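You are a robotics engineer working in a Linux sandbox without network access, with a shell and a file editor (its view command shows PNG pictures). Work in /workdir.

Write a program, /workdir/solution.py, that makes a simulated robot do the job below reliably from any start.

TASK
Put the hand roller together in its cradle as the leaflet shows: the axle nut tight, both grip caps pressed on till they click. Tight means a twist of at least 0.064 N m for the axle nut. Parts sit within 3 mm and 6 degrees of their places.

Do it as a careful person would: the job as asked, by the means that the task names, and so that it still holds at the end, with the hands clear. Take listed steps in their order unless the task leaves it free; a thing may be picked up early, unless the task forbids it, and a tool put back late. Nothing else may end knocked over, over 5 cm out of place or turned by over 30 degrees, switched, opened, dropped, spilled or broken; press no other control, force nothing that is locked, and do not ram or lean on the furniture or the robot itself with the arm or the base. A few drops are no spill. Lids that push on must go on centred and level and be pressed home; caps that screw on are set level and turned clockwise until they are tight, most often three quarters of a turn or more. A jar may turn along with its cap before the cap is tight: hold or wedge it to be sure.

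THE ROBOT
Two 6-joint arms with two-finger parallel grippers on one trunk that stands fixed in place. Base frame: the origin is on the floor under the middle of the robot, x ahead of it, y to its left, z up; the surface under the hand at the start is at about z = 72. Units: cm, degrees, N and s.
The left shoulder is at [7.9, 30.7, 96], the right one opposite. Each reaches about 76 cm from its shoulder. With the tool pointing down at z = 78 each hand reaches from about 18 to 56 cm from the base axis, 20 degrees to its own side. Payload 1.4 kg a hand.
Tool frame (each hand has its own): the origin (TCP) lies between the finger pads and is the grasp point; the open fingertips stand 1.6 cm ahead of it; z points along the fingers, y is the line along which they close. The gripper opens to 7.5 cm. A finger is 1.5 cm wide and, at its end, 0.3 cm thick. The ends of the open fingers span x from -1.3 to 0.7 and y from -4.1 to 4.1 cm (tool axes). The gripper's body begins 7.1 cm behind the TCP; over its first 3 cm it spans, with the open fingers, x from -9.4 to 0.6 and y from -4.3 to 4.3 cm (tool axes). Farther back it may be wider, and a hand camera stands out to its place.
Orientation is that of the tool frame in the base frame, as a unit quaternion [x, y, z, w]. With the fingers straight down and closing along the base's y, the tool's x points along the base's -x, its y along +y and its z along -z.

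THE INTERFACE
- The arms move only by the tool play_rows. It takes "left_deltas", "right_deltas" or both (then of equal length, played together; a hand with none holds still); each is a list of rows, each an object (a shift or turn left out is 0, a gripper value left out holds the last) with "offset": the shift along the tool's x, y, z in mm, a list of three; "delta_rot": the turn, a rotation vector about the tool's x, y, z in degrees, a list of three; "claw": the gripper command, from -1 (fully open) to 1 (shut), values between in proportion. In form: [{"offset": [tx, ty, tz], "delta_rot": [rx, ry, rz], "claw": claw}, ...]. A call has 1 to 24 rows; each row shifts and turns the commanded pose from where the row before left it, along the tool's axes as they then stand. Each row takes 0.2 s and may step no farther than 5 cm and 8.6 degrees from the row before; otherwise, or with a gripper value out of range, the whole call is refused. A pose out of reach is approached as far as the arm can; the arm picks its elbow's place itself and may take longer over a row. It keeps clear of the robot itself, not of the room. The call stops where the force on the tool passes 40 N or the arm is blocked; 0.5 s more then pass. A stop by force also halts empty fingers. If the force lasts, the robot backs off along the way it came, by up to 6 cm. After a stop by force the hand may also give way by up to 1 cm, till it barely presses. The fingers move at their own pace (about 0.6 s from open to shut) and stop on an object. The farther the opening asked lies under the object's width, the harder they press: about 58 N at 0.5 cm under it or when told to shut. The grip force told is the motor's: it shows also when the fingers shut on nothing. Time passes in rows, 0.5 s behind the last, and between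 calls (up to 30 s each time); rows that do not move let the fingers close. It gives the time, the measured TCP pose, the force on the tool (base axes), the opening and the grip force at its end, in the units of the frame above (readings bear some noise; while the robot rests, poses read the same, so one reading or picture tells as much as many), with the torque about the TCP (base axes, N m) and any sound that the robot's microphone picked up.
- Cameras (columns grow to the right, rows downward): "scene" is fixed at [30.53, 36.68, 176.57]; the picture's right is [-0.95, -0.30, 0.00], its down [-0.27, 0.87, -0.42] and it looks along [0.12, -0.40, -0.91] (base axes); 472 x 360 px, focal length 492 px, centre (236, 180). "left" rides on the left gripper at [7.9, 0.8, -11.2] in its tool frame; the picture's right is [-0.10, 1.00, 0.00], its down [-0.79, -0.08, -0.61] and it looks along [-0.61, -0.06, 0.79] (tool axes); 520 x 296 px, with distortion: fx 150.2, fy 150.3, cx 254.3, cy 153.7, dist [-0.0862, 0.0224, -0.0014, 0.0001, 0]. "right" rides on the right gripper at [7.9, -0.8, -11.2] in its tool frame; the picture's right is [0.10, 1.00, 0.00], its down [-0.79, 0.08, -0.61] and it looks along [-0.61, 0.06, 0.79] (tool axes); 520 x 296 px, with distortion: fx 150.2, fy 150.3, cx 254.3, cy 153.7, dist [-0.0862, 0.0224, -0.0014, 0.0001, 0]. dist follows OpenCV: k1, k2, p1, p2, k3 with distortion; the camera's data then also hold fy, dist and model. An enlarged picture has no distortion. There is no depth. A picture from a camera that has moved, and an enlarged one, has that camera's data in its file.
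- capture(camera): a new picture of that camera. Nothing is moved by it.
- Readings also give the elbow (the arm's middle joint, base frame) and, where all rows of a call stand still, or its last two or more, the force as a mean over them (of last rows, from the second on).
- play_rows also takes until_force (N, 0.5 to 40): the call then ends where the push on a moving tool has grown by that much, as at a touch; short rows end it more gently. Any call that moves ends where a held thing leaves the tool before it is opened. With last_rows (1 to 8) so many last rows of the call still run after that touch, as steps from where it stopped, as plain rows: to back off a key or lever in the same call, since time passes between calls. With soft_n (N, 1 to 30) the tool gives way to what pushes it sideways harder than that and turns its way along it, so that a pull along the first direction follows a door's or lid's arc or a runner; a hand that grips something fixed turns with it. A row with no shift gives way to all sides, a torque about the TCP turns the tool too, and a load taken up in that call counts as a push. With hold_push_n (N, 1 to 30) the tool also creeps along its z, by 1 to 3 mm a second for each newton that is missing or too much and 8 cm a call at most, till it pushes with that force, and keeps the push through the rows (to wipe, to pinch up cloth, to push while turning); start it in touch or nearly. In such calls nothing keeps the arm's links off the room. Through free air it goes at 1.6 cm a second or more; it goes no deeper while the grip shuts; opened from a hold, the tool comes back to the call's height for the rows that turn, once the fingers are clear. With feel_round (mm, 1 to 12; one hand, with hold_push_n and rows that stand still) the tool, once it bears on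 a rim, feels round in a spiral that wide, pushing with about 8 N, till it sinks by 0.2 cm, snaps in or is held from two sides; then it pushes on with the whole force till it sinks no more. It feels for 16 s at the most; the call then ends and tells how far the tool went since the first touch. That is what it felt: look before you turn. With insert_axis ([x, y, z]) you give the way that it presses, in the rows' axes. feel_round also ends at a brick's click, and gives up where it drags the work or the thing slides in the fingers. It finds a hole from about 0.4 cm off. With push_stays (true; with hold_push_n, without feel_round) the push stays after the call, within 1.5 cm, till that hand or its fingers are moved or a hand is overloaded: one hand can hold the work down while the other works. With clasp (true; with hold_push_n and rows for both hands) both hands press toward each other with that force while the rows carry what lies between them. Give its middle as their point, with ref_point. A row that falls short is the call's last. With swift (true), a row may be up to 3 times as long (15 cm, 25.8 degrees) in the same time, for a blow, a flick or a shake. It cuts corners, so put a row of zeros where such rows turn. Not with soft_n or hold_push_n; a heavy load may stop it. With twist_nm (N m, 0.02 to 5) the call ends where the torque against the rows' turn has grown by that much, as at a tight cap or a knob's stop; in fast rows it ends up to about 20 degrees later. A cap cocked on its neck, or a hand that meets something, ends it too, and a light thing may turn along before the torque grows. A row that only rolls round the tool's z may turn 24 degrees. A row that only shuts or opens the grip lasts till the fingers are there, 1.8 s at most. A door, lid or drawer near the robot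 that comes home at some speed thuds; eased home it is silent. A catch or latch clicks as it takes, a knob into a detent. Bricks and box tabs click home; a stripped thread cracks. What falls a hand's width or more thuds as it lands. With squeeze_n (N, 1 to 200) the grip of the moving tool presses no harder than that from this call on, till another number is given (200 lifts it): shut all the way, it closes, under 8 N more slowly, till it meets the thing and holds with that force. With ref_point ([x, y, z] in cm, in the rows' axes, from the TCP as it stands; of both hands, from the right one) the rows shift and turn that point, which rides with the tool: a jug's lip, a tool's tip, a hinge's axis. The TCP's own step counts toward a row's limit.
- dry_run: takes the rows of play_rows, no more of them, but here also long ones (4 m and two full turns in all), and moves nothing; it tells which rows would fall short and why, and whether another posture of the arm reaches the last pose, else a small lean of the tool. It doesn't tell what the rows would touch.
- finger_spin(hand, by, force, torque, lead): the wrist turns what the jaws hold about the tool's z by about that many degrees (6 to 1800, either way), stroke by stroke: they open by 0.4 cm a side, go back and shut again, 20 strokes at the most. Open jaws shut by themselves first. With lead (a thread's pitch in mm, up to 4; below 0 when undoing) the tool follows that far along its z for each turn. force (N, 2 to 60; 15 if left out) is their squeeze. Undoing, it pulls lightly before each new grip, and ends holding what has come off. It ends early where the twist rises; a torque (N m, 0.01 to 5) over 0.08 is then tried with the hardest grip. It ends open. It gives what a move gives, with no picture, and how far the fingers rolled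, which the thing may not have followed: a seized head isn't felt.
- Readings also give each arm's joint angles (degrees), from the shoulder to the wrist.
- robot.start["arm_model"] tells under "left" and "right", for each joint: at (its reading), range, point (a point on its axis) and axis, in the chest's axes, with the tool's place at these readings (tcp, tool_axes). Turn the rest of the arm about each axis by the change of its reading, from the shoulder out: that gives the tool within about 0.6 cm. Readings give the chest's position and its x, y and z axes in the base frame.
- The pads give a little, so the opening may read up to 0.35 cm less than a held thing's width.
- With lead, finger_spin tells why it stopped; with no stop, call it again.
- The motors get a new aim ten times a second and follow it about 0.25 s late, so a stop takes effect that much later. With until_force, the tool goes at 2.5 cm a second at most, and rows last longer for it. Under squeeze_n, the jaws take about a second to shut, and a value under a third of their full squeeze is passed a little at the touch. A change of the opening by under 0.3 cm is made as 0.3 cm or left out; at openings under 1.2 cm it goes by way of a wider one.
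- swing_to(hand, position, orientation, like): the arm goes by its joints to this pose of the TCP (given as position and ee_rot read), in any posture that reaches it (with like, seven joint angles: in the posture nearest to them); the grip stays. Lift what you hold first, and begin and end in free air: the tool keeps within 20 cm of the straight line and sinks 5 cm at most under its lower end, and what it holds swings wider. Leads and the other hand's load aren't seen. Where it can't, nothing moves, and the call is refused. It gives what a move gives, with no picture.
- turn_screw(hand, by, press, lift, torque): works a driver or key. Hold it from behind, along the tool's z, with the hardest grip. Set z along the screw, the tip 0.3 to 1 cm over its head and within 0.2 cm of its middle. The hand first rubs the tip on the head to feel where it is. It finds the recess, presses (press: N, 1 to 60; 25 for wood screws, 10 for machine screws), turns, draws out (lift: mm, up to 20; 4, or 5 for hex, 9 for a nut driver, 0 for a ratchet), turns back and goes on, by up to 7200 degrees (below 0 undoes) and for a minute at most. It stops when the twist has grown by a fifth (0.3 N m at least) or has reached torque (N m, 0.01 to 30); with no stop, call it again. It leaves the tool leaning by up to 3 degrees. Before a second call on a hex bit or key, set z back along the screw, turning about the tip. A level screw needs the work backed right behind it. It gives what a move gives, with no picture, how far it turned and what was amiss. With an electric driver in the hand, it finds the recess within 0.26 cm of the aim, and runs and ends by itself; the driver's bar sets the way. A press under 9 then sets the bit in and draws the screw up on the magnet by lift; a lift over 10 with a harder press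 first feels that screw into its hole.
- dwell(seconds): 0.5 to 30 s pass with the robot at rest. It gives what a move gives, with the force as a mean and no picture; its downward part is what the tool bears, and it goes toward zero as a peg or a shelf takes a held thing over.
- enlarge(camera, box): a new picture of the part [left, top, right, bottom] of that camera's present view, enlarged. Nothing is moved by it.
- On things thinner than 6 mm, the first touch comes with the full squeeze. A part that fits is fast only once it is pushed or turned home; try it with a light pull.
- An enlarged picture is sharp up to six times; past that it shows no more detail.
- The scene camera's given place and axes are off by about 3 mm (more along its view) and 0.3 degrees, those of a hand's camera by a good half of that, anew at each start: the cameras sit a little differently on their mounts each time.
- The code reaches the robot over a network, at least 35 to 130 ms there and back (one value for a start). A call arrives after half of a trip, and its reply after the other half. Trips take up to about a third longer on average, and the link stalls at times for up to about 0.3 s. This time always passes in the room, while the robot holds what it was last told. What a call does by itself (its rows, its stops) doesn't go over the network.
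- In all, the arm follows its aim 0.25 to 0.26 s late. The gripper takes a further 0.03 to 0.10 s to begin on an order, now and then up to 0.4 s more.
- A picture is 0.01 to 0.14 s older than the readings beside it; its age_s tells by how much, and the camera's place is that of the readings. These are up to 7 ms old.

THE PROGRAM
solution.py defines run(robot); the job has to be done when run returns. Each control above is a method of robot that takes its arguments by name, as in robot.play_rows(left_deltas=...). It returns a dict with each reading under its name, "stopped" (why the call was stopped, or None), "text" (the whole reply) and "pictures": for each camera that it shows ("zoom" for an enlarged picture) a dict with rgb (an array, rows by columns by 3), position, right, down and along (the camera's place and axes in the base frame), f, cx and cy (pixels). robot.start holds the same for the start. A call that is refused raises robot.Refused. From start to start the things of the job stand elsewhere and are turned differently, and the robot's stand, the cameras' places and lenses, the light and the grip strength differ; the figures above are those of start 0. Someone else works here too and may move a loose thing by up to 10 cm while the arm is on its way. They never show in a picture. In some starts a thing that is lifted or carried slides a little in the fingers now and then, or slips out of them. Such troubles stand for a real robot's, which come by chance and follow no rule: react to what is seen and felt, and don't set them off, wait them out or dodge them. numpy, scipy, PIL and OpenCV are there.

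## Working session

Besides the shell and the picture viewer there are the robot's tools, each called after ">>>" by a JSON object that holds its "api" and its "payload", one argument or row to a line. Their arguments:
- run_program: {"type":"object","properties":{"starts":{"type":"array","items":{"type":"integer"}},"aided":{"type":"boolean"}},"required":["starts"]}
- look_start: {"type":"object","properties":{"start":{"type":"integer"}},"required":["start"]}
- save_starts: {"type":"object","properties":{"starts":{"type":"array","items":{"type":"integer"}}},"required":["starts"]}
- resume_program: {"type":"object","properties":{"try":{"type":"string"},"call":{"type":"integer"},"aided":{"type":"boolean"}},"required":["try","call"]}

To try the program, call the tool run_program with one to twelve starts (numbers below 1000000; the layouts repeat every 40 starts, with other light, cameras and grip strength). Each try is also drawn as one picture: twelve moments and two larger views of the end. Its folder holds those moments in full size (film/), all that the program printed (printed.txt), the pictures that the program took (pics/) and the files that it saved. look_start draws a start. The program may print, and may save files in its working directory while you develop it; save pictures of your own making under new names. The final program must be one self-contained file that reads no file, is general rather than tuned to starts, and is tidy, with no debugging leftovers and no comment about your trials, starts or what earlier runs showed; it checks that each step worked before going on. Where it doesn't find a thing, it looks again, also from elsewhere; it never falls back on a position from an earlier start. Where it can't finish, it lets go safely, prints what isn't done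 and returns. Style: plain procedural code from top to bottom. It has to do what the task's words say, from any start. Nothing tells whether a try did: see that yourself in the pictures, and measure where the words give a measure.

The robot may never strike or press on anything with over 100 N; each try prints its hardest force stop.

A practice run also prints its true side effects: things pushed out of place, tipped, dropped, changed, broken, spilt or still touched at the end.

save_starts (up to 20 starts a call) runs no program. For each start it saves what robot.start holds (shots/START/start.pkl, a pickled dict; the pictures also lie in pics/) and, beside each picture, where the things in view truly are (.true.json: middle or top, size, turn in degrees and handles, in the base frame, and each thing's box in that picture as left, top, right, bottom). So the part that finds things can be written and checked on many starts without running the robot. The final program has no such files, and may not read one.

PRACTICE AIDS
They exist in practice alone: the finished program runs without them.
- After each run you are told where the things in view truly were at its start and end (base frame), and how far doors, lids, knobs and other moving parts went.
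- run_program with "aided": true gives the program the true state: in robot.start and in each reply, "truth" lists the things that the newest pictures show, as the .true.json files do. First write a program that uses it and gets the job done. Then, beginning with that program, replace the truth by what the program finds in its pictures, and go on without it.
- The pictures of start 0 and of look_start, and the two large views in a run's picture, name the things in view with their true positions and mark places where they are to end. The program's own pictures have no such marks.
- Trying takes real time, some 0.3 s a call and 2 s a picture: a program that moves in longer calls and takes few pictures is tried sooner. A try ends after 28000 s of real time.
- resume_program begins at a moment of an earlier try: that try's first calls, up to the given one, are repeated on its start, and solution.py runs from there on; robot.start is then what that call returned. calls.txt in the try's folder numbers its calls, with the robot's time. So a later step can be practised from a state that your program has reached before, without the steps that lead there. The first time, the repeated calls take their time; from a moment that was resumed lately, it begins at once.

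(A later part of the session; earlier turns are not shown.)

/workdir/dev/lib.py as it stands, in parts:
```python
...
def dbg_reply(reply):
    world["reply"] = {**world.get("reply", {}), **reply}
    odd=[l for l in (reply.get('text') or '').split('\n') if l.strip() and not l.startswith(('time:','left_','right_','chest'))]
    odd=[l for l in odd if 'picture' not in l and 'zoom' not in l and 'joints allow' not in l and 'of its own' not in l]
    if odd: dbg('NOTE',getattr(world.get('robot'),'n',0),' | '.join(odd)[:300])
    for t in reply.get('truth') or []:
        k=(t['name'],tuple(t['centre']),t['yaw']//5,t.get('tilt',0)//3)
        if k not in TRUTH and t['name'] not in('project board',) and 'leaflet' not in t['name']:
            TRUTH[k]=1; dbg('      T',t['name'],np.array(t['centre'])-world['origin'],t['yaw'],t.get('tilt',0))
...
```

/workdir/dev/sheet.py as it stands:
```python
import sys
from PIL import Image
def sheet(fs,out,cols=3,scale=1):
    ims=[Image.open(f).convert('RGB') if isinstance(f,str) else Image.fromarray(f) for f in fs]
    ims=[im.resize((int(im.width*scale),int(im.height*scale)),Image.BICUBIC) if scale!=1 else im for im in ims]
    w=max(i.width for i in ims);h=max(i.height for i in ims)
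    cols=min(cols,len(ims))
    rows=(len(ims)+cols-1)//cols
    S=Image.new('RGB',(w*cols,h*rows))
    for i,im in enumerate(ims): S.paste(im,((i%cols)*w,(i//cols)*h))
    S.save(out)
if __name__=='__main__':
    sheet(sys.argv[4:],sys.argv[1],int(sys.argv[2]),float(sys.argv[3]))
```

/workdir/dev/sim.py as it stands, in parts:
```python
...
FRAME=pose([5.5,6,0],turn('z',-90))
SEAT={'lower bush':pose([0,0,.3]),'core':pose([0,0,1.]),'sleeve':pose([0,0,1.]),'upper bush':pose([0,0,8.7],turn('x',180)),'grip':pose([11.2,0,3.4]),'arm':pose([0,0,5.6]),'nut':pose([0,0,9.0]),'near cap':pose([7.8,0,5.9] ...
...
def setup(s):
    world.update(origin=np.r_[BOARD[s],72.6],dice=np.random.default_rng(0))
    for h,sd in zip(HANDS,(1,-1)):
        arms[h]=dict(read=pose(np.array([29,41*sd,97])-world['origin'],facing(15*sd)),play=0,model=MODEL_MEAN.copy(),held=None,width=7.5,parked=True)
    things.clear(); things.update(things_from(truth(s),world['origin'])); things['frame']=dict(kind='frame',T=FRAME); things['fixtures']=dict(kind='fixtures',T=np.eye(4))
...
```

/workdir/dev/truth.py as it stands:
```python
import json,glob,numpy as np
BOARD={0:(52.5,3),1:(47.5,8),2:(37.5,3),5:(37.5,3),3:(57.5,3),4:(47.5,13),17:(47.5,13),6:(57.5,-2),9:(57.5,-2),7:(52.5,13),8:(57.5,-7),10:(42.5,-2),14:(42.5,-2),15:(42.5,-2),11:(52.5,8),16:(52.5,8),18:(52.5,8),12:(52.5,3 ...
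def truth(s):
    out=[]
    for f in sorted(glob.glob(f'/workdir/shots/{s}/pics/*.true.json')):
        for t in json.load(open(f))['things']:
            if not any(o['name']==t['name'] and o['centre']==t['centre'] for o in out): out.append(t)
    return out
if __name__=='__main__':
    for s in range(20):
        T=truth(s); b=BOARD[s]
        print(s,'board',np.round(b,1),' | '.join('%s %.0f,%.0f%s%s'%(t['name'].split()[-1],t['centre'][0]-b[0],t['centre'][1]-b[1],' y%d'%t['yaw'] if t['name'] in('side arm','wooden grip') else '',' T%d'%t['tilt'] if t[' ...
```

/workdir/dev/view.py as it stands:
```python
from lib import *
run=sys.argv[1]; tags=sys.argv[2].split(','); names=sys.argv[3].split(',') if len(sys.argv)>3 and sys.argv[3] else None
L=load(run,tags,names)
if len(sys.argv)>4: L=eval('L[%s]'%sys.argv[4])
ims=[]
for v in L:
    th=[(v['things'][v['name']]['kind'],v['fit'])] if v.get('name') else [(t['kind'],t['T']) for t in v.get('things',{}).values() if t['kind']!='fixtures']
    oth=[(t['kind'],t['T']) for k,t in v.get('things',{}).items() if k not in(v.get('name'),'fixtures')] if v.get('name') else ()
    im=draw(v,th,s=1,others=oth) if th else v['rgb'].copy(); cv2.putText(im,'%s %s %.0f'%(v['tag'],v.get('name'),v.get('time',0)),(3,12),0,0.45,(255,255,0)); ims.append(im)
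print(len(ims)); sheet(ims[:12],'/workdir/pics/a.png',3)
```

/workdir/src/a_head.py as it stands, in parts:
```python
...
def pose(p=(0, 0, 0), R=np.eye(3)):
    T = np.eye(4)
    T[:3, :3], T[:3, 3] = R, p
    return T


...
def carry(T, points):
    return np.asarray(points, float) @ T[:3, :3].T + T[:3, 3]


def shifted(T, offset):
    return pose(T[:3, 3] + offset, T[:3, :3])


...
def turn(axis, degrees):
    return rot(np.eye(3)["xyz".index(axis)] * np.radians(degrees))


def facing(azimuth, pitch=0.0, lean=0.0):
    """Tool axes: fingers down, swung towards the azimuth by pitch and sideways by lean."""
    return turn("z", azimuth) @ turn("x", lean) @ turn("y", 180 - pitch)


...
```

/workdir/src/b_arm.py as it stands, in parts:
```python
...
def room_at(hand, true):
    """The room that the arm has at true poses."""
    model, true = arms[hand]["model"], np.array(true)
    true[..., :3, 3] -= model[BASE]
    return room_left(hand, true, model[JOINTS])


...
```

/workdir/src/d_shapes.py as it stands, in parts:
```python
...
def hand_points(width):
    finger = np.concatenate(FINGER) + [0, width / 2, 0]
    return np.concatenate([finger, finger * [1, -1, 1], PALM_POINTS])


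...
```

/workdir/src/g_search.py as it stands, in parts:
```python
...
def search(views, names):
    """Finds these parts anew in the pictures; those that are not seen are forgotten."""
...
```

```bash
cd /workdir; cat > dev/brief.py <<'EOF'
import sys,re
run=sys.argv[1]; extra=sys.argv[2] if len(sys.argv)>2 else 'zzzz'; t0,t1=(map(float,sys.argv[3:5]) if len(sys.argv)>4 else (0,1e9))
n=0;c=0;t=0
for l in open('/workdir/runs/%s/printed.txt'%run):
    l=re.sub(r'\s+',' ',l).replace('[ ','[').replace(' ]',']').strip()
    if not l: continue
    m=re.match(r'\d+ ',l)
    if m: t=float(m.group())
    if not t0<=t<=t1: continue
    if not re.search(extra,l):
        if 'out of reach' in l: n+=1; continue
        if 'caught at' in l: c+=1; continue
        if re.match(r'\d+ (low|T |push|nut |hold|lined|search|sight|hover|at grasp|shut|in fingers|closely|frame|hangs|CHECK)',l): continue
        if 'seated' in l: m=re.match(r'(.*?)\[(.*?)\] (.*)',l); l=m.group(1)+str(max(map(float,m.group(2).split())))+' '+m.group(3)
    if n or c: print('   (%d out of reach, %d caught)'%(n,c)); n=c=0
    print(l[:int(sys.argv[5]) if len(sys.argv)>5 else 130])
EOF
for s in 10 1 0; do echo "== $s"; python3 dev/brief.py 034_start$s zzz $([ $s = 10 ] && echo 590 || echo 0) 9999; done
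```

```text
== 10
594 PLAN arm True left -4.16 [0. 0. -1.] [0.01 -0. -1.] [5.5 5.96 5.7]
   (216 out of reach, 14 caught)
Trying again: the arm does not go on
1231 PLAN arm True left -3.63 [0. -0. -1.] [0.01 -0. -1.] [5.5 5.96 5.7]
   (314 out of reach, 14 caught)
Trying again: the arm does not go on
1869 PLAN arm True left -3.64 [0. -0. -1.] [0.01 -0. -1.] [5.5 5.96 5.7]
   (280 out of reach, 14 caught)
Trying again: the arm does not go on
2488 PLAN arm True left -3.64 [0. -0. -1.] [0.01 -0. -1.] [5.5 5.96 5.7]
   (318 out of reach, 14 caught)
Trying again: the arm does not go on
3120 PLAN arm True left -3.64 [0. -0. -1.] [0.01 -0. -1.] [5.5 5.96 5.7]
   (144 out of reach, 7 caught)
3494 seated arm 0.8 [0.1 0.05 0.06 0.03 0.06 0.02 -0.01 0.07 -0.01]
3509 PLAN nut True right -0.99 [0.49 -0.12 -0.87] [0.33 0.38 -0.87] [5.53 5.99 9.55]
3560 seated nut 0.84 [0.01 0. 0.61]
3560 NUT left 7.50 50 -90 0.61
3964 NOTE 4587 stopped in row 3 (left hand): the torque grew by the amount asked; the commanded pose is now the measured one
3982 NOTE 4594 stopped in row 18 (left hand): the torque grew by the amount asked; the commanded pose is now the measured one
3997 seated nut 0.79 [0.05 0.04 0.03]
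4005 PLAN near cap True right -0.71 [-0. 0. -1.] [0.01 0. -1.] [5.46 -1.77 6.03]
4063 seated near cap 0.84 [0.05 -0.02 0.14]
4063 PRESS near cap right [-0. 0. -1.] 24
4095 NOTE 4700 heard: snap
4109 seated near cap 0.88 [0.04 0.01 -0.02]
4118 PLAN far cap True right -0.67 [-0. -0. -1.] [0.01 0.01 -1.] [5.47 -8.59 6.04]
4169 seated far cap 0.86 [-0.12 -0.03 0.26]
4169 PRESS far cap right [0. 0. -1.] 24
4220 NOTE 4836 heard: snap
4232 seated far cap 0.89 [-0.09 -0.04 0.17]
The roller is together, its nut tight and both caps clicked on.
REAL 6113 CPU 124 MEM 353
== 1
18 boot [47.57 8.21 72.6]
104 PLAN lower bush True left -0.28 [-0.07 -0.11 -0.99] [0. -0.13 -0.99] [5.49 5.96 2.69]
Trying again: the lower bush is not where it was
135 PLAN lower bush True left -0.28 [-0.02 -0.13 -0.99] [0. -0.13 -0.99] [5.49 5.96 2.69]
170 NOTE 121 heard: thud
184 seated lower bush 0.88 [0.03 0.02 0.01]
192 PLAN core True left -0.45 [0.33 -0.19 -0.92] [0.36 -0.13 -0.92] [5.5 5.98 8.08]
261 seated core 0.92 [0.08 -0. 0.01]
270 PLAN sleeve True left -0.45 [0.36 -0.13 -0.92] [0.36 -0.13 -0.92] [5.57 5.95 8.08]
343 seated sleeve 0.86 [0.09 -0.04 -0.02]
352 PLAN upper bush True left -0.79 [-0.07 -0.11 -0.99] [0. -0.13 -0.99] [5.5 5.98 8.77]
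418 seated upper bush 0.94 [0.06 0. 0.6]
418 PRESS upper bush left [0. 0. -1.] 8
479 seated upper bush 0.95 [0.06 -0. 0.48]
479 PRESS upper bush left [0. 0. -1.] 16
527 seated upper bush 0.95 [0.05 -0.02 0.01]
536 PLAN grip True right -1.59 [-0.11 0.7 -0.71] [0. 0.7 -0.71] [5.5 -5.25 3.51]
611 seated grip 0.94 [0.03 0.05 0.03 0.05 0.05 -0.01]
620 PLAN arm True left -0.69 [0.12 -0.49 -0.87] [0. -0.5 -0.86] [5.51 5.96 5.67]
674 seated arm 0.78 [-0.05 -0.03 0.04 -0.05 -0.02 0.02 -0.05 -0.02 -0.01]
691 PLAN nut True right -2.01 [0.71 0.04 -0.71] [0.55 0.45 -0.71] [5.51 5.98 10.53]
762 seated nut 0.83 [0.01 -0.01 0.65]
762 NUT left 7.50 60 -80 0.65
1204 NOTE 941 stopped in row 4 (left hand): the torque grew by the amount asked; the commanded pose is now the measured one
1213 NOTE 947 stopped in row 11 (left hand): the held thing left the tool; the commanded pose is now the measured one
1222 NOTE 953 stopped in row 4 (left hand): the torque grew by the amount asked; the commanded pose is now the measured one
1230 NOTE 960 stopped in row 4 (left hand): the torque grew by the amount asked; the commanded pose is now the measured one
1243 seated nut 0.75 [0.03 0.01 0.]
1250 PLAN near cap True left -1.09 [0.34 -0.18 -0.92] [0.3 -0.24 -0.92] [5.42 -1.78 6.06]
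1293 seated near cap 0.86 [0.07 -0.03 0.13]
1293 PRESS near cap left [0. 0. -1.] 24
1323 NOTE 1053 heard: snap
1338 seated near cap 0.84 [0.05 -0.01 0.02]
1346 PLAN far cap True left -1.20 [0.4 -0.3 -0.87] [0.48 -0.17 -0.86] [5.4 -8.58 6.04]
1421 seated far cap 0.89 [-0.05 -0.04 0.21]
1421 PRESS far cap left [0.33 -0.19 -0.92] 24
1446 NOTE 1187 heard: snap
1460 seated far cap 0.91 [-0.08 -0.01 0.11]
The roller is together, its nut tight and both caps clicked on.
REAL 2435 CPU 85 MEM 353
== 0
17 boot [52.47 2.98 72.6]
94 PLAN lower bush True left -0.77 [0.46 0.2 -0.87] [0.47 -0.17 -0.87] [5.47 5.97 2.71]
162 seated lower bush 0.82 [-0.07 0.02 0.02]
171 PLAN core True left -0.75 [0.6 -0.1 -0.79] [0.58 -0.21 -0.79] [5.5 5.98 8.07]
234 seated core 0.85 [-0.03 0.09 0.01]
242 PLAN sleeve True left -0.75 [0.47 -0.39 -0.79] [0.58 -0.22 -0.79] [5.54 6.05 8.07]
   (0 out of reach, 2 caught)
328 seated sleeve 0.78 [-0.1 0.11 -0.02]
337 PLAN upper bush True left -1.30 [0.5 -0.03 -0.87] [0.44 -0.26 -0.86] [5.49 5.98 8.77]
   (0 out of reach, 2 caught)
421 seated upper bush 0.81 [0.04 -0.01 0.58]
421 PRESS upper bush left [0.43 -0.25 -0.87] 8
457 seated upper bush 0.81 [0.04 0.01 0.4]
457 PRESS upper bush left [0.43 -0.25 -0.87] 16
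509 seated upper bush 0.83 [0.01 0.04 -0.01]
525 PLAN grip True right -3.77 [0.23 -0.45 -0.87] [0.01 0.5 -0.87] [5.49 -5.29 3.53]
   (0 out of reach, 1 caught)
626 seated grip 0.93 [-0.01 0.09 0.02 -0.06 0.09 0.01]
635 PLAN arm True left -5.59 [-0.32 -0.63 -0.71] [0. -0.71 -0.71] [5.56 5.93 5.69]
   (0 out of reach, 1 caught)
708 seated arm 0.79 [0.11 0.01 0.01 0.07 0.01 0.01 0.05 0.01 0.01]
724 PLAN nut True right -2.20 [0.7 -0.07 -0.71] [0.55 0.45 -0.7] [5.51 5.93 10.56]
778 seated nut 0.86 [0.06 0. 0.63]
778 NUT left 37.50 35 -80 0.63
1229 NOTE 957 stopped in row 12 (left hand): the torque grew by the amount asked; the commanded pose is now the measured one
1246 NOTE 964 stopped in row 24 (left hand): the held thing left the tool; the commanded pose is now the measured one
1266 NOTE 972 stopped in row 24 (left hand): the held thing left the tool; the commanded pose is now the measured one
1325 NOTE 996 stopped in row 24 (left hand): the held thing left the tool; the commanded pose is now the measured one
1371 seated nut 0.77 [0.16 0.02 0.02]
1371 NUT left 37.50 35 -80 0.02
1398 NOTE 1036 stopped in row 11 (left hand): the held thing left the tool; the commanded pose is now the measured one
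1439 NOTE 1056 stopped in row 19 (left hand): the held thing left the tool; the commanded pose is now the measured one
1458 NOTE 1064 stopped in row 23 (left hand): the held thing left the tool; the commanded pose is now the measured one
1513 NOTE 1090 stopped in row 11 (left hand): the held thing left the tool; the commanded pose is now the measured one
1538 seated nut 0.79 [0.09 0.01 0.01]
1538 NUT left 30.00 30 -70 0.01
1564 NOTE 1123 stopped in row 10 (left hand): the held thing left the tool; the commanded pose is now the measured one
1582 NOTE 1136 stopped in row 10 (left hand): the held thing left the tool; the commanded pose is now the measured one
1595 NOTE 1142 stopped in row 12 (left hand): the torque grew by the amount asked; the commanded pose is now the measured one
1612 NOTE 1150 stopped in row 18 (left hand): the held thing left the tool; the commanded pose is now the measured one
1623 NOTE 1156 stopped in row 3 (left hand): the torque grew by the amount asked; the commanded pose is now the measured one
1634 NOTE 1162 stopped in row 13 (left hand): the torque grew by the amount asked; the commanded pose is now the measured one
1659 seated nut 0.83 [0.15 -0.01 0.01]
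1668 PLAN near cap True right -1.42 [0.61 -0.05 -0.79] [0.53 0.31 -0.79] [5.38 -1.87 6.06]
1712 seated near cap 0.9 [0.05 0.01 0.14]
1712 PRESS near cap left [0.43 -0.25 -0.87] 24
1756 NOTE 1263 heard: snap | stops so far: 1 | stopped in row 10 (left hand): the arm was blocked (hand on something outside); the
1758 NOTE 1264 stops so far: 1
1759 NOTE 1265 stops so far: 1
1765 NOTE 1266 stops so far: 1
1767 NOTE 1267 stops so far: 1
1772 NOTE 1268 stops so far: 1
1774 NOTE 1269 stops so far: 1
1778 NOTE 1275 stops so far: 1
1778 seated near cap 0.91 [0.07 0. 0.01]
1783 NOTE 1281 stops so far: 1
1786 NOTE 1284 stops so far: 1
1786 PLAN far cap True right -1.26 [0.46 0.2 -0.87] [0.48 0.18 -0.86] [5.49 -8.68 6.03]
1791 NOTE 1287 stops so far: 1
1792 NOTE 1288 stops so far: 1
1794 NOTE 1291 stops so far: 1
1795 NOTE 1292 stops so far: 1
1796 NOTE 1293 stops so far: 1
1796 NOTE 1294 stops so far: 1
1797 NOTE 1295 stops so far: 1
1798 NOTE 1296 stops so far: 1
1799 NOTE 1297 stops so far: 1
1800 NOTE 1298 stops so far: 1
1801 NOTE 1299 stops so far: 1
1801 NOTE 1300 stops so far: 1
1804 NOTE 1301 stops so far: 1
1806 NOTE 1304 stops so far: 1
1810 NOTE 1306 stops so far: 1
1811 NOTE 1309 stops so far: 1
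1812 NOTE 1310 stops so far: 1
1813 NOTE 1311 stops so far: 1
1814 NOTE 1312 stops so far: 1
1814 NOTE 1313 stops so far: 1
1815 NOTE 1314 stops so far: 1
1816 NOTE 1316 stops so far: 1
1817 NOTE 1317 stops so far: 1
1818 NOTE 1318 stops so far: 1
1818 NOTE 1319 stops so far: 1
1819 NOTE 1320 stops so far: 1
1820 NOTE 1322 stops so far: 1
1822 NOTE 1323 stops so far: 1
1823 NOTE 1324 stops so far: 1
1825 NOTE 1325 stops so far: 1
1826 NOTE 1326 stops so far: 1
1829 NOTE 1327 stops so far: 1
1830 NOTE 1328 stops so far: 1
1834 NOTE 1334 stops so far: 1
1834 seated far cap 0.89 [-0.07 -0. 0.17]
1834 PRESS far cap right [0.43 0.25 -0.87] 24
1837 NOTE 1340 stops so far: 1
1839 NOTE 1342 stops so far: 1
1840 NOTE 1343 stops so far: 1
1841 NOTE 1344 stops so far: 1
1842 NOTE 1345 stops so far: 1
1842 NOTE 1346 stops so far: 1
1843 NOTE 1347 stops so far: 1
1844 NOTE 1348 stops so far: 1
1845 NOTE 1350 stops so far: 1
1846 NOTE 1351 stops so far: 1
1846 NOTE 1352 stops so far: 1
1847 NOTE 1353 stops so far: 1
1848 NOTE 1354 stops so far: 1
1849 NOTE 1355 stops so far: 1
1850 NOTE 1356 stops so far: 1
1850 NOTE 1357 stops so far: 1
1851 NOTE 1358 stops so far: 1
1852 NOTE 1360 stops so far: 1
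1853 NOTE 1361 stops so far: 1
1854 NOTE 1362 stops so far: 1
1855 NOTE 1363 stops so far: 1
1856 NOTE 1364 stops so far: 1
1856 NOTE 1365 stops so far: 1
1857 NOTE 1366 stops so far: 1
1858 NOTE 1367 stops so far: 1
1860 NOTE 1368 stops so far: 1
1862 NOTE 1369 stops so far: 1
1865 NOTE 1370 heard: snap | stops so far: 1
1868 NOTE 1371 stops so far: 1
1870 NOTE 1372 stops so far: 1
1871 NOTE 1373 stops so far: 1
1873 NOTE 1374 stops so far: 1
1874 NOTE 1375 stops so far: 1
1878 NOTE 1381 stops so far: 1
1878 seated far cap 0.82 [0.12 -0.05 0.09]
1881 NOTE 1387 stops so far: 1
1882 NOTE 1388 stops so far: 1
1888 NOTE 1389 stops so far: 1
1890 NOTE 1390 stops so far: 1
The roller is together, its nut tight and both caps clicked on.
REAL 3342 CPU 81 MEM 353
```

```bash
cd /workdir; sed -i "s/ and 'of its own' not in l\]/ and 'of its own' not in l and 'stops so far' not in l]/" dev/lib.py; sed -i "s/        if 'caught at' in l/        if re.search(r'NOTE \\\\d+ stops so far: \\\\d+\$',l): continue\n        if 'caught at' in l/" dev/brief.py; for s in 3 14 7; do echo "== $s"; python3 dev/brief.py 034_start$s zzz $([ $s = 3 ] && echo 0 || echo 300) 9999 | grep -v "PRESS upper\|seated upper"; done
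```

```text
== 3
18 boot [57.45 2.85 72.6]
104 PLAN lower bush True left -0.75 [0.61 0.06 -0.79] [0.58 -0.21 -0.79] [5.54 5.95 2.68]
   (0 out of reach, 2 caught)
182 seated lower bush 0.91 [-0.1 0.02 0.02]
191 PLAN core True left -0.90 [0.7 -0.08 -0.71] [0.67 -0.25 -0.7] [5.46 5.96 8.1]
   (0 out of reach, 2 caught)
305 seated core 0.95 [-0.03 -0.06 0.01]
312 PLAN sleeve True left -0.90 [0.62 -0.35 -0.7] [0.67 -0.25 -0.7] [5.55 5.89 8.1]
   (0 out of reach, 14 caught)
Trying again: the sleeve does not go on
604 PLAN sleeve True left -0.90 [0.68 -0.21 -0.71] [0.67 -0.25 -0.7] [5.55 5.89 8.1]
   (0 out of reach, 12 caught)
845 seated sleeve 0.78 [-0.16 -0.1 0.]
854 PLAN upper bush True left -1.43 [0.61 -0.02 -0.79] [0.58 -0.21 -0.79] [5.49 5.96 8.78]
   (0 out of reach, 3 caught)
1045 PLAN grip True right -13.39 [0.34 -0.66 -0.67] [0.23 0.7 -0.67] [5.49 -5.28 3.51]
Trying again: the grip has shifted too far in the fingers
1101 PLAN grip True right -13.40 [0.74 -0.04 -0.67] [0.23 0.7 -0.67] [5.49 -5.28 3.51]
Trying again: the grip has shifted too far in the fingers
1153 PLAN grip True right -13.41 [0.74 -0.03 -0.67] [0.23 0.7 -0.67] [5.49 -5.28 3.51]
Trying again: the grip has shifted too far in the fingers
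1236 PLAN grip True right -13.66 [0.74 -0.01 -0.67] [0.23 0.7 -0.67] [5.49 -5.28 3.51]
Trying again: the grip has shifted too far in the fingers
1281 PLAN grip True right -13.64 [0.74 -0.05 -0.67] [0.23 0.7 -0.67] [5.49 -5.28 3.51]
Trying again: the grip has shifted too far in the fingers
1330 PLAN grip True right -13.63 [0.74 -0.03 -0.67] [0.23 0.7 -0.67] [5.49 -5.28 3.51]
Trying again: the grip has shifted too far in the fingers
1377 PLAN grip True right -13.62 [0.74 -0.05 -0.67] [0.23 0.7 -0.67] [5.49 -5.28 3.51]
Trying again: the grip has shifted too far in the fingers
Giving up: the grip could not be fitted
Not done: grip, arm, nut, near cap, far cap
REAL 1937 CPU 90 MEM 355
== 14
319 seated sleeve 0.85 [-0.18 0.06 -0.03]
328 PLAN upper bush True left -0.81 [-0.13 0.03 -0.99] [0.1 0.08 -0.99] [5.49 5.97 8.77]
479 PLAN grip True right -0.89 [-0.38 0.05 -0.92] [0. 0.38 -0.93] [5.45 -5.23 3.51]
559 seated grip 0.89 [-0.02 -0.01 -0.04 -0.02 -0.01 -0.02]
566 PLAN arm True left -0.49 [0. -0.38 -0.92] [0.01 -0.38 -0.92] [5.45 5.96 5.75]
625 seated arm 0.71 [0.06 0.02 -0.01 -0.01 -0. 0.04 -0.05 -0. 0.09]
643 PLAN nut True right -1.11 [0.57 0.22 -0.79] [0.47 0.4 -0.78] [5.35 5.9 10.63]
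699 seated nut 0.83 [0.02 0.01 0.61]
699 NUT left 7.50 40 -100 0.61
1131 NOTE 877 stopped in row 4 (left hand): the torque grew by the amount asked; the commanded pose is now the measured one
1139 NOTE 885 stopped in row 3 (left hand): the torque grew by the amount asked; the commanded pose is now the measured one
1152 seated nut 0.75 [0.03 0.03 -0.]
1167 PLAN near cap True right -0.83 [-0.1 -0.12 -0.99] [-0.02 0.13 -0.99] [5.45 -1.81 6.04]
   (0 out of reach, 14 caught)
Trying again: the near cap does not go on
Trying again: there is no room to put the near cap down
Trying again: there is no room to put the near cap down
Trying again: there is no room to put the near cap down
Trying again: there is no room to put the near cap down
Trying again: there is no room to put the near cap down
Trying again: there is no room to put the near cap down
Giving up: the near cap could not be fitted
While taking the hands away: there is no room to put the near cap down
1372 NOTE 1165 heard: thud
Not done: near cap, far cap
REAL 2303 CPU 76 MEM 355
== 7
320 seated sleeve 0.82 [0.01 -0.04 0.01]
328 PLAN upper bush True left -1.13 [0.38 0.05 -0.92] [0.38 -0.07 -0.92] [5.51 5.92 8.8]
429 PLAN grip True left -3.83 [0.6 0.38 -0.71] [-0. -0.71 -0.7] [5.48 -5.28 3.53]
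448 UNFIXED
449 UNFIXED
488 seated grip 0.9 [0.03 0.06 0.01 0.05 0.06 -0.02]
495 PLAN arm True left -3.44 [0.7 0.1 -0.71] [-0. -0.71 -0.7] [5.54 5.95 5.69]
541 seated arm 0.79 [0.07 -0.02 0.05 0.05 -0.01 0.02 0.05 -0.01 -0.01]
559 PLAN nut True left -1.16 [0.45 -0.41 -0.79] [0.6 -0.11 -0.79] [5.52 5.95 10.53]
624 seated nut 0.74 [0.04 0.03 0.68]
624 NUT left 22.50 55 -80 0.68
1019 NOTE 777 stopped in row 24 (left hand): the torque grew by the amount asked; the commanded pose is now the measured one
1034 NOTE 784 stopped in row 11 (left hand): the torque grew by the amount asked; the commanded pose is now the measured one
1048 seated nut 0.74 [-0.01 -0. 0.07]
1056 PLAN near cap True left -2.37 [0.71 0. -0.71] [0.67 -0.24 -0.7] [5.46 -1.85 6.03]
1099 seated near cap 0.94 [0.01 -0. 0.16]
1099 PRESS near cap left [0.36 -0.13 -0.92] 24
1134 NOTE 897 heard: snap
1146 seated near cap 0.95 [0.01 -0.01 0.05]
1154 PLAN far cap True left -1.19 [0.32 -0.38 -0.87] [0.47 -0.17 -0.86] [5.5 -8.67 6.07]
   (0 out of reach, 1 caught)
1218 seated far cap 0.92 [-0.02 0.01 0.16]
1218 PRESS far cap left [0.43 -0.25 -0.87] 24
1246 NOTE 1024 heard: snap
1260 seated far cap 0.95 [-0.03 -0.01 0.01]
The roller is together, its nut tight and both caps clicked on.
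REAL 2345 CPU 80 MEM 370
```

```bash
cd /workdir; grep -h "out of reach" runs/034_start10/printed.txt | head -1 | cut -c1-400;  python3 dev/brief.py 034_start10 'hover|at grasp|shut|in fingers|hold|lined|closely' 585 680 170; python3 dev/brief.py 034_start0 'nut ' 1150 1640 170 | grep -v NOTE | cut -c1-150 | sed 's/stopped in row//; s/(left hand)://; s/; the commanded pose is now the measured one//' | head -50
```

```text
  649 NOTE 623 left hand out of reach, approached as far as the arm can: row 1 (row 1: joint 6 at its end (1 is at the shoulder); short by 0.3 cm and 1.0 degrees)
586 seated grip 0.94 [0.04 -0.06 -0. 0.02 -0.06 0.01]
594 closely arm 0.85 [-4.41 3.17 0.02] tilt 0.1 yaw 100.1 -> [-4.41 3.17 -0.] tilt 0.0 yaw 100.1
594 PLAN arm True left -4.16 [0. 0. -1.] [0.01 -0. -1.] [5.5 5.96 5.7]
612 hover arm 0.97 [-0.04 -0.03 -0.02 0.01 -0.01 -0.02]
620 at grasp [-0.01 0.48 -0.61 0.01 -0.01 -0.03] [-0.7 0.7 0.5]
622 shut 1.72 60.30 [-1.7 0.9 0.3]
622 in fingers 0.92 [0.82 0.24 0.05 0.02 -0. 0.09] [-3.98 0.05 2.72]
625 hold 1 0.93 [-0.17 0.01 -0.66] [-0.02 0.69 0.08] 1.72
633 hold 1 0.96 [0.22 0.07 -0.38] [-0.03 0.08 0.14] 1.72
   (10 out of reach, 0 caught)
669 lined up [0.28 0.1]
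   (2 out of reach, 0 caught)
676 hold 1 0.94 [0.08 0.19 0.15] [-0.16 -0.36 0.21] 1.72
1153 T axle nut [5.43 5.92 9.7] 56.00 0
1153 nut grip [0.05 0.04] 1.98 [-0.07, -0.16, 0.01]
1161 T axle nut [5.53 5.92 9.7] -59.00 0
1161 nut turn 115 None 1.98 [0.03, -0.09, 0.06] [-9.8 2.5 -0.6] [0.03 -0.1 -0.04]
1175 nut grip [0.08 0.24] 2.09 [0.01, -0.16, -0.02]
1187 T axle nut [5.53 5.92 9.6] -175.00 0
1187 nut turn 115 None 2.09 [0.15, 0.1, 0.13] [15.9 -3.4 0.7] [0.06 0.01 -0.12]
1204 T axle nut [5.53 5.92 9.6] -167.00 0
1204 nut grip [0.06 0.02] 1.98 [0.06, 0.0, 0.05]
1212 T axle nut [5.53 5.92 9.6] 79.00 0
1212 nut turn 115 None 1.98 [-0.1, -0.12, -0.01] [-16.9 2.6 -0.9] [0.03 0.1 -0.16]
1224 nut grip [0.04 0.32] 2.13 [-0.01, 0.0, 0.01]
1229 T axle nut [5.53 5.92 9.6] 53.00 0
1229 nut turn 50  12  the torque grew by the amount asked 1.98 [0.01, 0.0, -0.04
1238 nut grip [0.12 0.17] 1.98 [-0.04, -0.12, 0.01]
1246 nut turn 110  24  the held thing left the tool 0.00 [0.07, 0.05, 0.0] [0.2 
1260 T axle nut [5.43 5.92 9.6] 53.00 0
1260 nut grip [0.14 0.12] 1.98 [0.13, 0.02, 0.1]
1266 nut turn 110  24  the held thing left the tool 0.00 [0.08, 0.01, 0.02] [0.4
1279 nut grip [0.14 0.16] 2.01 [0.07, -0.03, 0.09]
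1287 nut turn 115 None 2.09 [0.04, -0.03, 0.24] [-5.6 -0.3 1.5] [-0. 0.03 -0.25]
1299 nut grip [0.05 0.03] 1.98 [0.01, 0.01, -0.16]
1305 T axle nut [5.63 5.92 9.6] 52.00 0
1305 nut turn 115 None 2.09 [-0.07, -0.09, 0.23] [-17.5 2.2 -0.9] [-0.04 -0.07 -0.15]
1317 nut grip [0.2 0.21] 1.98 [-0.07, -0.14, -0.12]
1325 nut turn 115  24  the held thing left the tool 0.00 [0.13, 0.0, 0.02] [-0.3
1337 nut grip [0.04 0.18] 1.98 [-0.06, -0.02, -0.06]
1343 nut turn 115 None 2.05 [0.06, -0.08, 0.29] [-17.8 3.7 -0.3] [-0.05 0.5 -0.27]
1371 seated nut [0.77 0.77 0.27 0.24 0.13 0.28 0.28 0.22 0.14 0.] [0.16 0.02 0.02]
1371 NUT left 37.50 35 -80 0.02
1395 nut grip [0.21 0.07] 1.98 [0.05, 0.05, -0.01]
1398 T axle nut [5.93 5.92 9.6] 53.00 2
1398 nut turn 50  11  the held thing left the tool 0.00 [0.0, -0.03, 0.0] [0.1 -
1412 nut grip [0.07 0.27] 2.01 [0.05, 0.04, 0.0]
1418 nut turn 115 None 2.09 [0.04, -0.1, 0.23] [-14.5 1.7 -0.8] [0.12 0.15 -0.31]
1430 nut grip [0.05 0.19] 1.98 [-0.06, -0.05, -0.21]
1439 nut turn 85  19  the held thing left the tool 0.00 [0.0, -0.04, 0.03] [2. 0
1451 nut grip [0.15 0.05] 1.98 [-0.03, -0.18, 0.06]
1458 nut turn 105  23  the held thing left the tool 0.00 [0.04, 0.0, -0.01] [3. 
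1471 nut grip [0.13 0.22] 2.01 [-0.03, -0.07, 0.02]
1477 nut turn 115 None 2.01 [-0.13, -0.04, 0.15] [-17. 4.3 0.6] [-0.08 0.36 -0.25]
1492 nut grip [0.08 0.26] 2.01 [-0.1, -0.04, 0.0]
1498 nut turn 115 None 2.09 [0.09, 0.0, 0.25] [5.4 -0.9 -0.7] [0.05 -0.02 -0.21]
1509 nut grip [0.13 0.17] 1.98 [0.0, 0.15, -0.05]
1513 nut turn 45  11  the held thing left the tool 0.00 [-0.03, 0.0, -0.04] [-0.
1538 seated nut [0.76 0.79 0.3 0.24 0.2 0.29 0.31 0.2 0.22 0.] [0.09 0.01 0.01]
1538 NUT left 30.00 30 -70 0.01
1561 nut grip [0.13 0.04] 1.98 [0.08, 0.01, -0.01]
1564 T axle nut [6.03 5.92 9.6] 52.00 3
1564 nut turn 40  10  the held thing left the tool 0.00 [0.0, -0.12, 0.1] [0.9 -
```

```bash
cd /workdir/dev; grep -h " to -" ../runs/029_start2/printed.txt | tail -7 | sed 's/stopped in.*measured one//' | cut -c1-140; cat > t8.py <<'EOF'
from sim import *
for s in (3,9,8,0):
    setup(s); print('start',s,BOARD[s])
    for name,places,zs in (('grip',[(x,0,1.35) for x in (-4,4)],(1.5,3.9)),('arm',[(3.3,0,2.7),(4.2,0,1.3),(14,0,0.3)],(0,2.0))):
      for lean in (0,6):
        row=[]
        for pitch in (37,45,52,60,67,75,82):
            best=(-9,)
            for hand in HANDS:
              for pl in places:
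                for az in (0,180):
                  for sg in (1,-1):
                    R=turn('x',lean*sg)@facing(az,pitch); G=pose(np.array(pl)-R@[-0.1,0,0.9],R)
                    P=[shifted(FRAME@SEAT[name],z*UP)@G for z in zs]
                    r=min(room_at(hand,T) for T in P)
                    if r>best[0]: best=(r,hand[0],pl[0],carry(P[0],hand_points(3))[:,2].min(),carry(G,hand_points(3))[:,2].min())
            row.append('%d: %.1f %s%g z%.1f/%.1f'%(pitch,*best))
        print(' ',name,lean,' | '.join(row))
EOF
python3 t8.py
```

```text
 1153 1 [-0.04  0.06  0.01] 8 0.20 2.08 0.00 to -75  [-0.14 -0.05 -0.01] None [43.1, 9.1, 82.2] 51.00
 1175 5 [ 0.19 -0.01  0.08] 15 0.20 2.08 2.05 to -99 None [ 0.   -0.19  0.09] None [43.1, 9.1, 82.2] 49.00
 1192 1 [ 0.01 -0.   -0.03] 15 0.30 2.08 0.22 to -29  [0.11 0.03 0.05] None [42.6, 9.1, 82.2] 50.00
 1208 3 [-0.07  0.04 -0.1 ] 30 0.30 2.05 0.00 to -75  [-0.12 -0.01  0.  ] None [43.1, 9.1, 82.2] 52.00
 1225 1 [-0.11  0.14 -0.03] 30 0.50 2.05 0.00 to -54  [ 0.02  0.03 -0.06] None [42.6, 9.1, 82.2] 50.00
 1238 1 [-0.06  0.08  0.07] 58 0.80 2.02 0.00 to -39  [-0.02  0.05  0.  ] None [43.0, 9.0, 82.2] 62.00
 1252 1 [-0.01  0.04 -0.01] 58 2 1.92 0.00 to -48  [-0.02  0.    0.  ] None [41.8, 9.0, 82.3] 54.00
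start 3 (57.5, 3)
  grip 0 37: -5.0 r4 z5.3/0.4 | 45: -4.0 r4 z5.3/0.4 | 52: -3.2 r4 z4.4/-0.5 | 60: -2.3 r4 z2.3/-2.6 | 67: -1.5 l-4 z0.6/-4.3 | 75: -0.2 l-4 z-1.3/-6.2 | 82: 1.1 l-4 z-2.8/-7.7
  grip 6 37: -2.6 r4 z5.1/0.2 | 45: -1.7 r4 z5.1/0.2 | 52: -1.0 r4 z4.1/-0.8 | 60: -0.3 r4 z2.0/-2.9 | 67: 0.2 r4 z0.3/-4.6 | 75: 1.1 l-4 z-1.5/-6.4 | 82: 1.9 l-4 z-3.0/-7.9
  arm 0 37: -5.1 r14 z4.9/-0.7 | 45: -4.0 r14 z4.9/-0.7 | 52: -3.2 r14 z4.0/-1.6 | 60: -2.3 r14 z2.0/-3.6 | 67: -1.5 r14 z0.2/-5.4 | 75: -0.3 l4.2 z-0.6/-6.2 | 82: 1.1 l4.2 z-2.1/-7.7
  arm 6 37: -2.7 r14 z4.8/-0.8 | 45: -1.8 r14 z4.8/-0.8 | 52: -1.0 r14 z3.7/-1.9 | 60: -0.3 r14 z1.7/-3.9 | 67: 0.3 r14 z-0.0/-5.6 | 75: 1.1 l4.2 z-0.9/-6.5 | 82: 2.1 l4.2 z-2.4/-8.0
start 9 (57.5, -2)
  grip 0 37: -4.2 r4 z5.3/0.4 | 45: -3.5 r4 z5.3/0.4 | 52: -3.1 r4 z4.4/-0.5 | 60: -2.4 r-4 z2.3/-2.6 | 67: -1.5 r-4 z0.6/-4.3 | 75: -0.2 r-4 z-1.3/-6.2 | 82: 1.2 r-4 z-2.8/-7.7
  grip 6 37: -1.8 r4 z5.1/0.2 | 45: -1.2 r4 z5.1/0.2 | 52: -0.8 r4 z4.1/-0.8 | 60: -0.5 r-4 z2.0/-2.9 | 67: 0.2 r-4 z0.3/-4.6 | 75: 1.1 r-4 z-1.5/-6.4 | 82: 2.0 r-4 z-3.0/-7.9
  arm 0 37: -4.2 r14 z4.9/-0.7 | 45: -3.5 r14 z4.9/-0.7 | 52: -3.0 r14 z4.0/-1.6 | 60: -2.4 r14 z2.0/-3.6 | 67: -1.6 r4.2 z1.2/-4.4 | 75: -0.1 l3.3 z0.8/-4.8 | 82: 1.3 l3.3 z-0.7/-6.3
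  arm 6 37: -1.8 r14 z4.8/-0.8 | 45: -1.2 r14 z4.8/-0.8 | 52: -0.7 r14 z3.7/-1.9 | 60: -0.4 r14 z1.7/-3.9 | 67: -0.1 l3.3 z2.4/-3.2 | 75: 1.1 l3.3 z0.5/-5.1 | 82: 2.1 l3.3 z-1.0/-6.6
start 8 (57.5, -7)
  grip 0 37: -3.9 r4 z5.3/0.4 | 45: -3.6 r4 z5.3/0.4 | 52: -3.1 r-4 z4.4/-0.5 | 60: -2.4 r-4 z2.3/-2.6 | 67: -1.8 r-4 z0.6/-4.3 | 75: -1.0 r-4 z-1.3/-6.2 | 82: 0.2 r-4 z-2.8/-7.7
  grip 6 37: -1.4 r4 z5.1/0.2 | 45: -1.2 r4 z5.1/0.2 | 52: -0.9 r-4 z4.1/-0.8 | 60: -0.4 r-4 z2.0/-2.9 | 67: 0.0 r-4 z0.3/-4.6 | 75: 0.5 r-4 z-1.5/-6.4 | 82: 1.3 r-4 z-3.0/-7.9
  arm 0 37: -3.8 r14 z4.9/-0.7 | 45: -3.4 r14 z4.9/-0.7 | 52: -3.2 r14 z4.0/-1.6 | 60: -2.4 r4.2 z3.0/-2.6 | 67: -1.5 r4.2 z1.2/-4.4 | 75: -0.3 r3.3 z0.8/-4.8 | 82: 1.3 r3.3 z-0.7/-6.3
  arm 6 37: -1.3 r14 z4.8/-0.8 | 45: -1.0 r14 z4.8/-0.8 | 52: -0.9 r14 z3.7/-1.9 | 60: -0.4 r4.2 z2.7/-2.9 | 67: 0.2 r4.2 z1.0/-4.6 | 75: 1.1 r3.3 z0.5/-5.1 | 82: 2.2 r3.3 z-1.0/-6.6
start 0 (52.5, 3)
  grip 0 37: -0.1 r4 z5.3/0.4 | 45: 1.0 r4 z5.3/0.4 | 52: 1.8 r4 z4.4/-0.5 | 60: 2.7 r4 z2.3/-2.6 | 67: 3.6 l-4 z0.6/-4.3 | 75: 4.6 r-4 z-1.3/-6.2 | 82: 4.3 l4 z-2.8/-7.7
  grip 6 37: 2.3 r4 z5.1/0.2 | 45: 3.2 r4 z5.1/0.2 | 52: 4.0 r4 z4.1/-0.8 | 60: 4.7 r4 z2.0/-2.9 | 67: 5.3 r4 z0.3/-4.6 | 75: 5.2 r-4 z-1.5/-6.4 | 82: 5.0 l4 z-3.0/-7.9
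  arm 0 37: -0.3 r14 z4.9/-0.7 | 45: 0.9 r14 z4.9/-0.7 | 52: 1.8 r14 z4.0/-1.6 | 60: 2.8 r14 z2.0/-3.6 | 67: 3.7 r14 z0.2/-5.4 | 75: 4.0 r4.2 z-0.6/-6.2 | 82: 4.6 r3.3 z-0.7/-6.3
  arm 6 37: 2.1 r14 z4.8/-0.8 | 45: 3.1 r14 z4.8/-0.8 | 52: 3.9 r14 z3.7/-1.9 | 60: 4.7 r14 z1.7/-3.9 | 67: 5.4 r14 z-0.0/-5.6 | 75: 5.0 r4.2 z-0.9/-6.5 | 82: 4.8 r3.3 z-1.0/-6.6
```

```bash
cd /workdir; python3 dev/brief.py 034_start3 'hover|at grasp|shut|in fingers|hold|lined|closely|T wood' 1040 1135 150; cd dev; python3 view.py 034_start3 hover,shut,hold grip "0:6"
```

```text
1045 closely grip 0.84 [-4.91 -35.42 0.] tilt 0.1 yaw 134.9 -> [-4.92 -35.42 0.] tilt 0.0 yaw 134.9
1045 PLAN grip True right -13.39 [0.34 -0.66 -0.67] [0.23 0.7 -0.67] [5.49 -5.28 3.51]
1057 hover grip 0.87 [-0.02 -0.11 -0.09 -0. 0.02 0.01]
1066 at grasp [-0.12 0.09 -0.2 0. -0.01 -0.01] [1.3 0.7 0.6]
1068 T wooden grip [-4.75 -35.25 1.4] 135.00 13
1068 shut 2.52 33.50 [0.7 0.9 0.]
1068 in fingers 0.43 [1.88 0.82 0.53 0.03 0.07 0.08] [0.62 0.64 3.56]
1070 T wooden grip [-5.15 -35.35 3.6] 135.00 14
1071 T wooden grip [-4.75 -35.35 4.3] 135.00 13
1071 T wooden grip [-4.75 -35.35 4.4] 135.00 13
1071 hold 7 0.31 [-0.9 -0.37 0.09] [0.04 -0.32 0.23] 2.52
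Trying again: the grip has shifted too far in the fingers
1074 T wooden grip [-4.75 -35.35 7.3] 135.00 13
1079 T wooden grip [-3.75 -29.85 4.6] -165.00 13
1080 T wooden grip [-3.85 -29.95 4.] -165.00 13
1081 T wooden grip [-3.95 -29.95 3.4] -165.00 13
1082 T wooden grip [-4.05 -29.95 2.8] -165.00 13
1083 T wooden grip [-3.95 -29.95 2.3] -165.00 13
1084 T wooden grip [-3.65 -29.95 2.] -165.00 13
1084 T wooden grip [-3.75 -29.95 1.4] -165.00 13
1086 T wooden grip [-3.75 -29.95 1.4] -166.00 14
1087 T wooden grip [-3.65 -29.95 1.4] -166.00 14
1089 T wooden grip [-3.55 -29.95 1.4] -166.00 14
1090 T wooden grip [-3.55 -30.25 1.1] -166.00 0
1101 closely grip 0.88 [-3.6 -30.44 -0.02] tilt 0.2 yaw 14.0 -> [-3.6 -30.44 0.] tilt 0.0 yaw 14.0
1101 PLAN grip True right -13.40 [0.74 -0.04 -0.67] [0.23 0.7 -0.67] [5.49 -5.28 3.51]
1110 hover grip 0.99 [0.14 0. -0.02 0. 0.01 0.]
1118 at grasp [0.61 0.71 0.41 -0.01 -0.04 0.03] [1. -0.7 1.2]
1120 T wooden grip [-3.15 -30.45 1.4] -166.00 16
1120 shut 2.48 35.90 [-1.3 0.2 1.9]
1120 in fingers 0.37 [-0.54 -0.37 0.55 0. 0.04 0.] [0.79 0.65 3.21]
1122 T wooden grip [-3.85 -30.45 3.2] -166.00 16
1123 T wooden grip [-3.35 -30.45 4.3] -166.00 16
1123 hold 7 0.32 [0.41 -0.09 -0.48] [0.17 -0.2 0.2] 2.48
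Trying again: the grip has shifted too far in the fingers
1127 T wooden grip [-3.45 -30.45 7.2] -166.00 16
1128 T wooden grip [-3.15 -29.95 4.5] -165.00 17
1129 T wooden grip [-3.25 -29.95 4.] -165.00 17
1130 T wooden grip [-3.45 -29.95 3.5] -165.00 17
1131 T wooden grip [-3.45 -29.95 3.] -165.00 17
1132 T wooden grip [-3.45 -29.95 2.5] -165.00 17
1132 T wooden grip [-3.45 -29.95 2.] -165.00 17
1133 T wooden grip [-3.55 -29.95 1.4] -165.00 17
1134 T wooden grip [-3.45 -29.95 1.5] -165.00 17
6
```

View /workdir/pics/a.png

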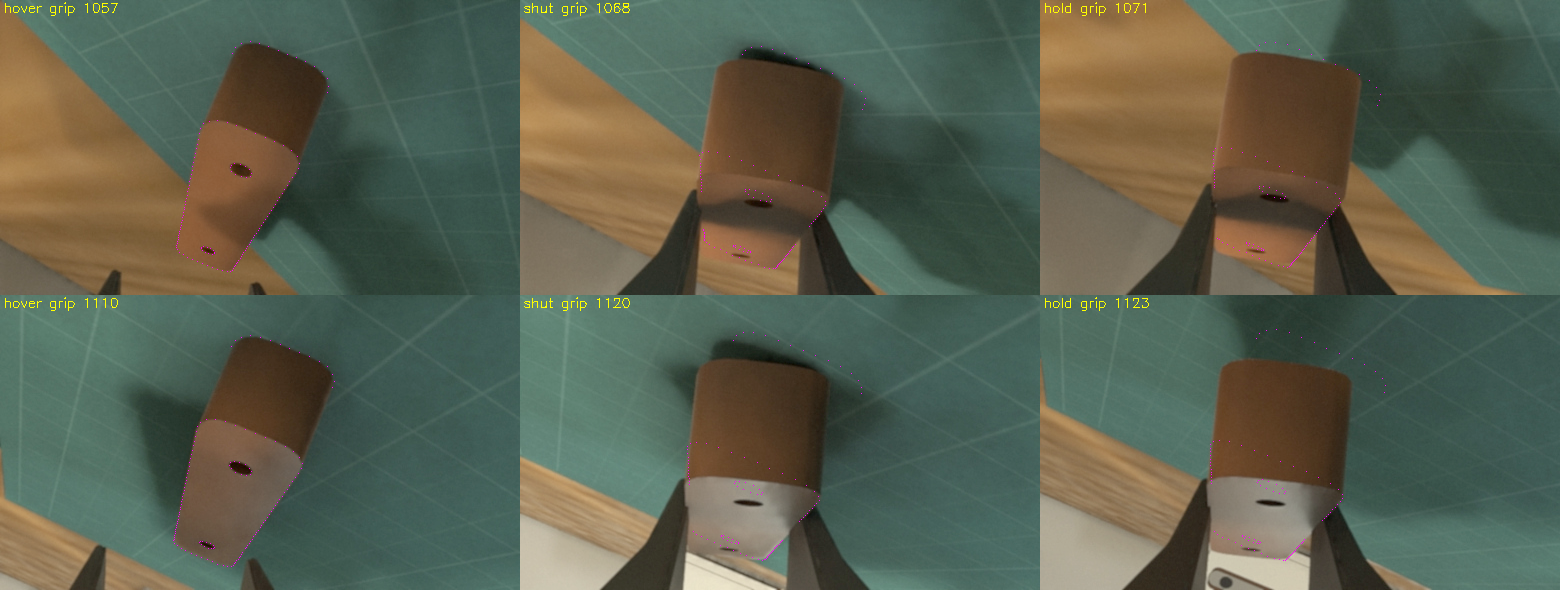

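```bash
cd /workdir; python3 dev/brief.py 034_start3 'in fingers|hold|caught|T rubber|T roller core' 290 470 120 | awk '/ T /{last=$0; if ($0 ~ /core/) core=$0; else sl=$0; next} /caught/{print "      ", sl, core} {print}' | cut -c1-120; cd dev; python3 view.py 034_start3 hold sleeve "0:12"
```

```text
292 hold 1 0.83 [-0.02 -0.05 0.09] [0.12 0.28 -0.12] 2.38
305 seated core 0.95 [-0.03 -0.06 0.01]
312 PLAN sleeve True left -0.90 [0.62 -0.35 -0.7] [0.67 -0.25 -0.7] [5.55 5.89 8.1]
329 in fingers 0.63 [-0. -0.03 -0.67 0.02 -0.09 -0.] [-0.77 -0.01 -0.07]
332 hold 1 0.81 [-0.47 -0.08 2.05] [0.28 -1.14 -0.27] 3.56
335 hold 1 0.84 [-0.25 -0.09 0.5] [-0.02 0.18 0.01] 3.56
344 hold 1 0.83 [0.07 -0.01 -0.08] [0.03 0.01 -0.03] 3.72
370 hold 1 0.77 [0.83 0.02 -0.92] [0.16 2.43 -0.15] 3.70
       369 T rubber sleeve [5.75 6.05 11.5] -99.00 1 368 T roller core [5.55 6.05 4.5] 177.00 1
370 caught at [0.05 -0.03 6.85] [0. 0.]
384 hold 1 0.74 [0.82 -0.01 -0.98] [0.2 2.58 -0.19] 3.68
       383 T rubber sleeve [5.95 6.05 11.5] -98.00 0 373 T roller core [5.55 6.15 4.5] 177.00 1
384 caught at [0.14 -0.06 6.84] [-0.02 0.02]
400 hold 7 0.71 [0.78 0.02 -0.72] [0.1 1.86 -0.1] 3.68
       394 T rubber sleeve [5.65 6.05 11.8] -97.00 1 373 T roller core [5.55 6.15 4.5] 177.00 1
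400 caught at [0.16 -0.06 6.85] [-0.02 0.02]
418 hold 1 0.81 [0.3 -0.08 -0.94] [-0.08 2.9 0.14] 3.68
       411 T rubber sleeve [5.75 6.05 12.] -96.00 1 402 T roller core [5.45 6.15 4.5] 177.00 3
418 caught at [-0.04 -0.06 7.01] [-0.04 0.02]
432 hold 1 0.77 [0.71 -0.03 -0.89] [-0.17 0.05 0.23] 3.66
       430 T rubber sleeve [5.85 6.05 11.5] -95.00 1 402 T roller core [5.45 6.15 4.5] 177.00 3
432 caught at [0.19 0. 6.97] [-0.02 0.06]
444 hold 1 0.84 [0.25 -0.21 -0.08] [-0.09 0.01 0.12] 3.66
       443 T rubber sleeve [5.85 6.15 11.8] -95.00 1 402 T roller core [5.45 6.15 4.5] 177.00 3
444 caught at [0.1 -0.01 7.16] [-0.02 0.06]
455 hold 1 0.82 [-0.17 -0.08 -0.13] [-0.02 -0.09 0.03] 3.66
       455 T rubber sleeve [5.95 6.15 11.5] -95.00 1 402 T roller core [5.45 6.15 4.5] 177.00 3
455 caught at [0.23 0.01 7.03] [-0.04 0.06]
470 hold 1 0.81 [0.17 -0.09 -0.96] [-0.17 -0.18 0.23] 3.66
       464 T rubber sleeve [5.85 6.15 11.9] -95.00 0 402 T roller core [5.45 6.15 4.5] 177.00 3
470 caught at [0.11 -0.04 6.92] [-0.04 0.06]
12
```

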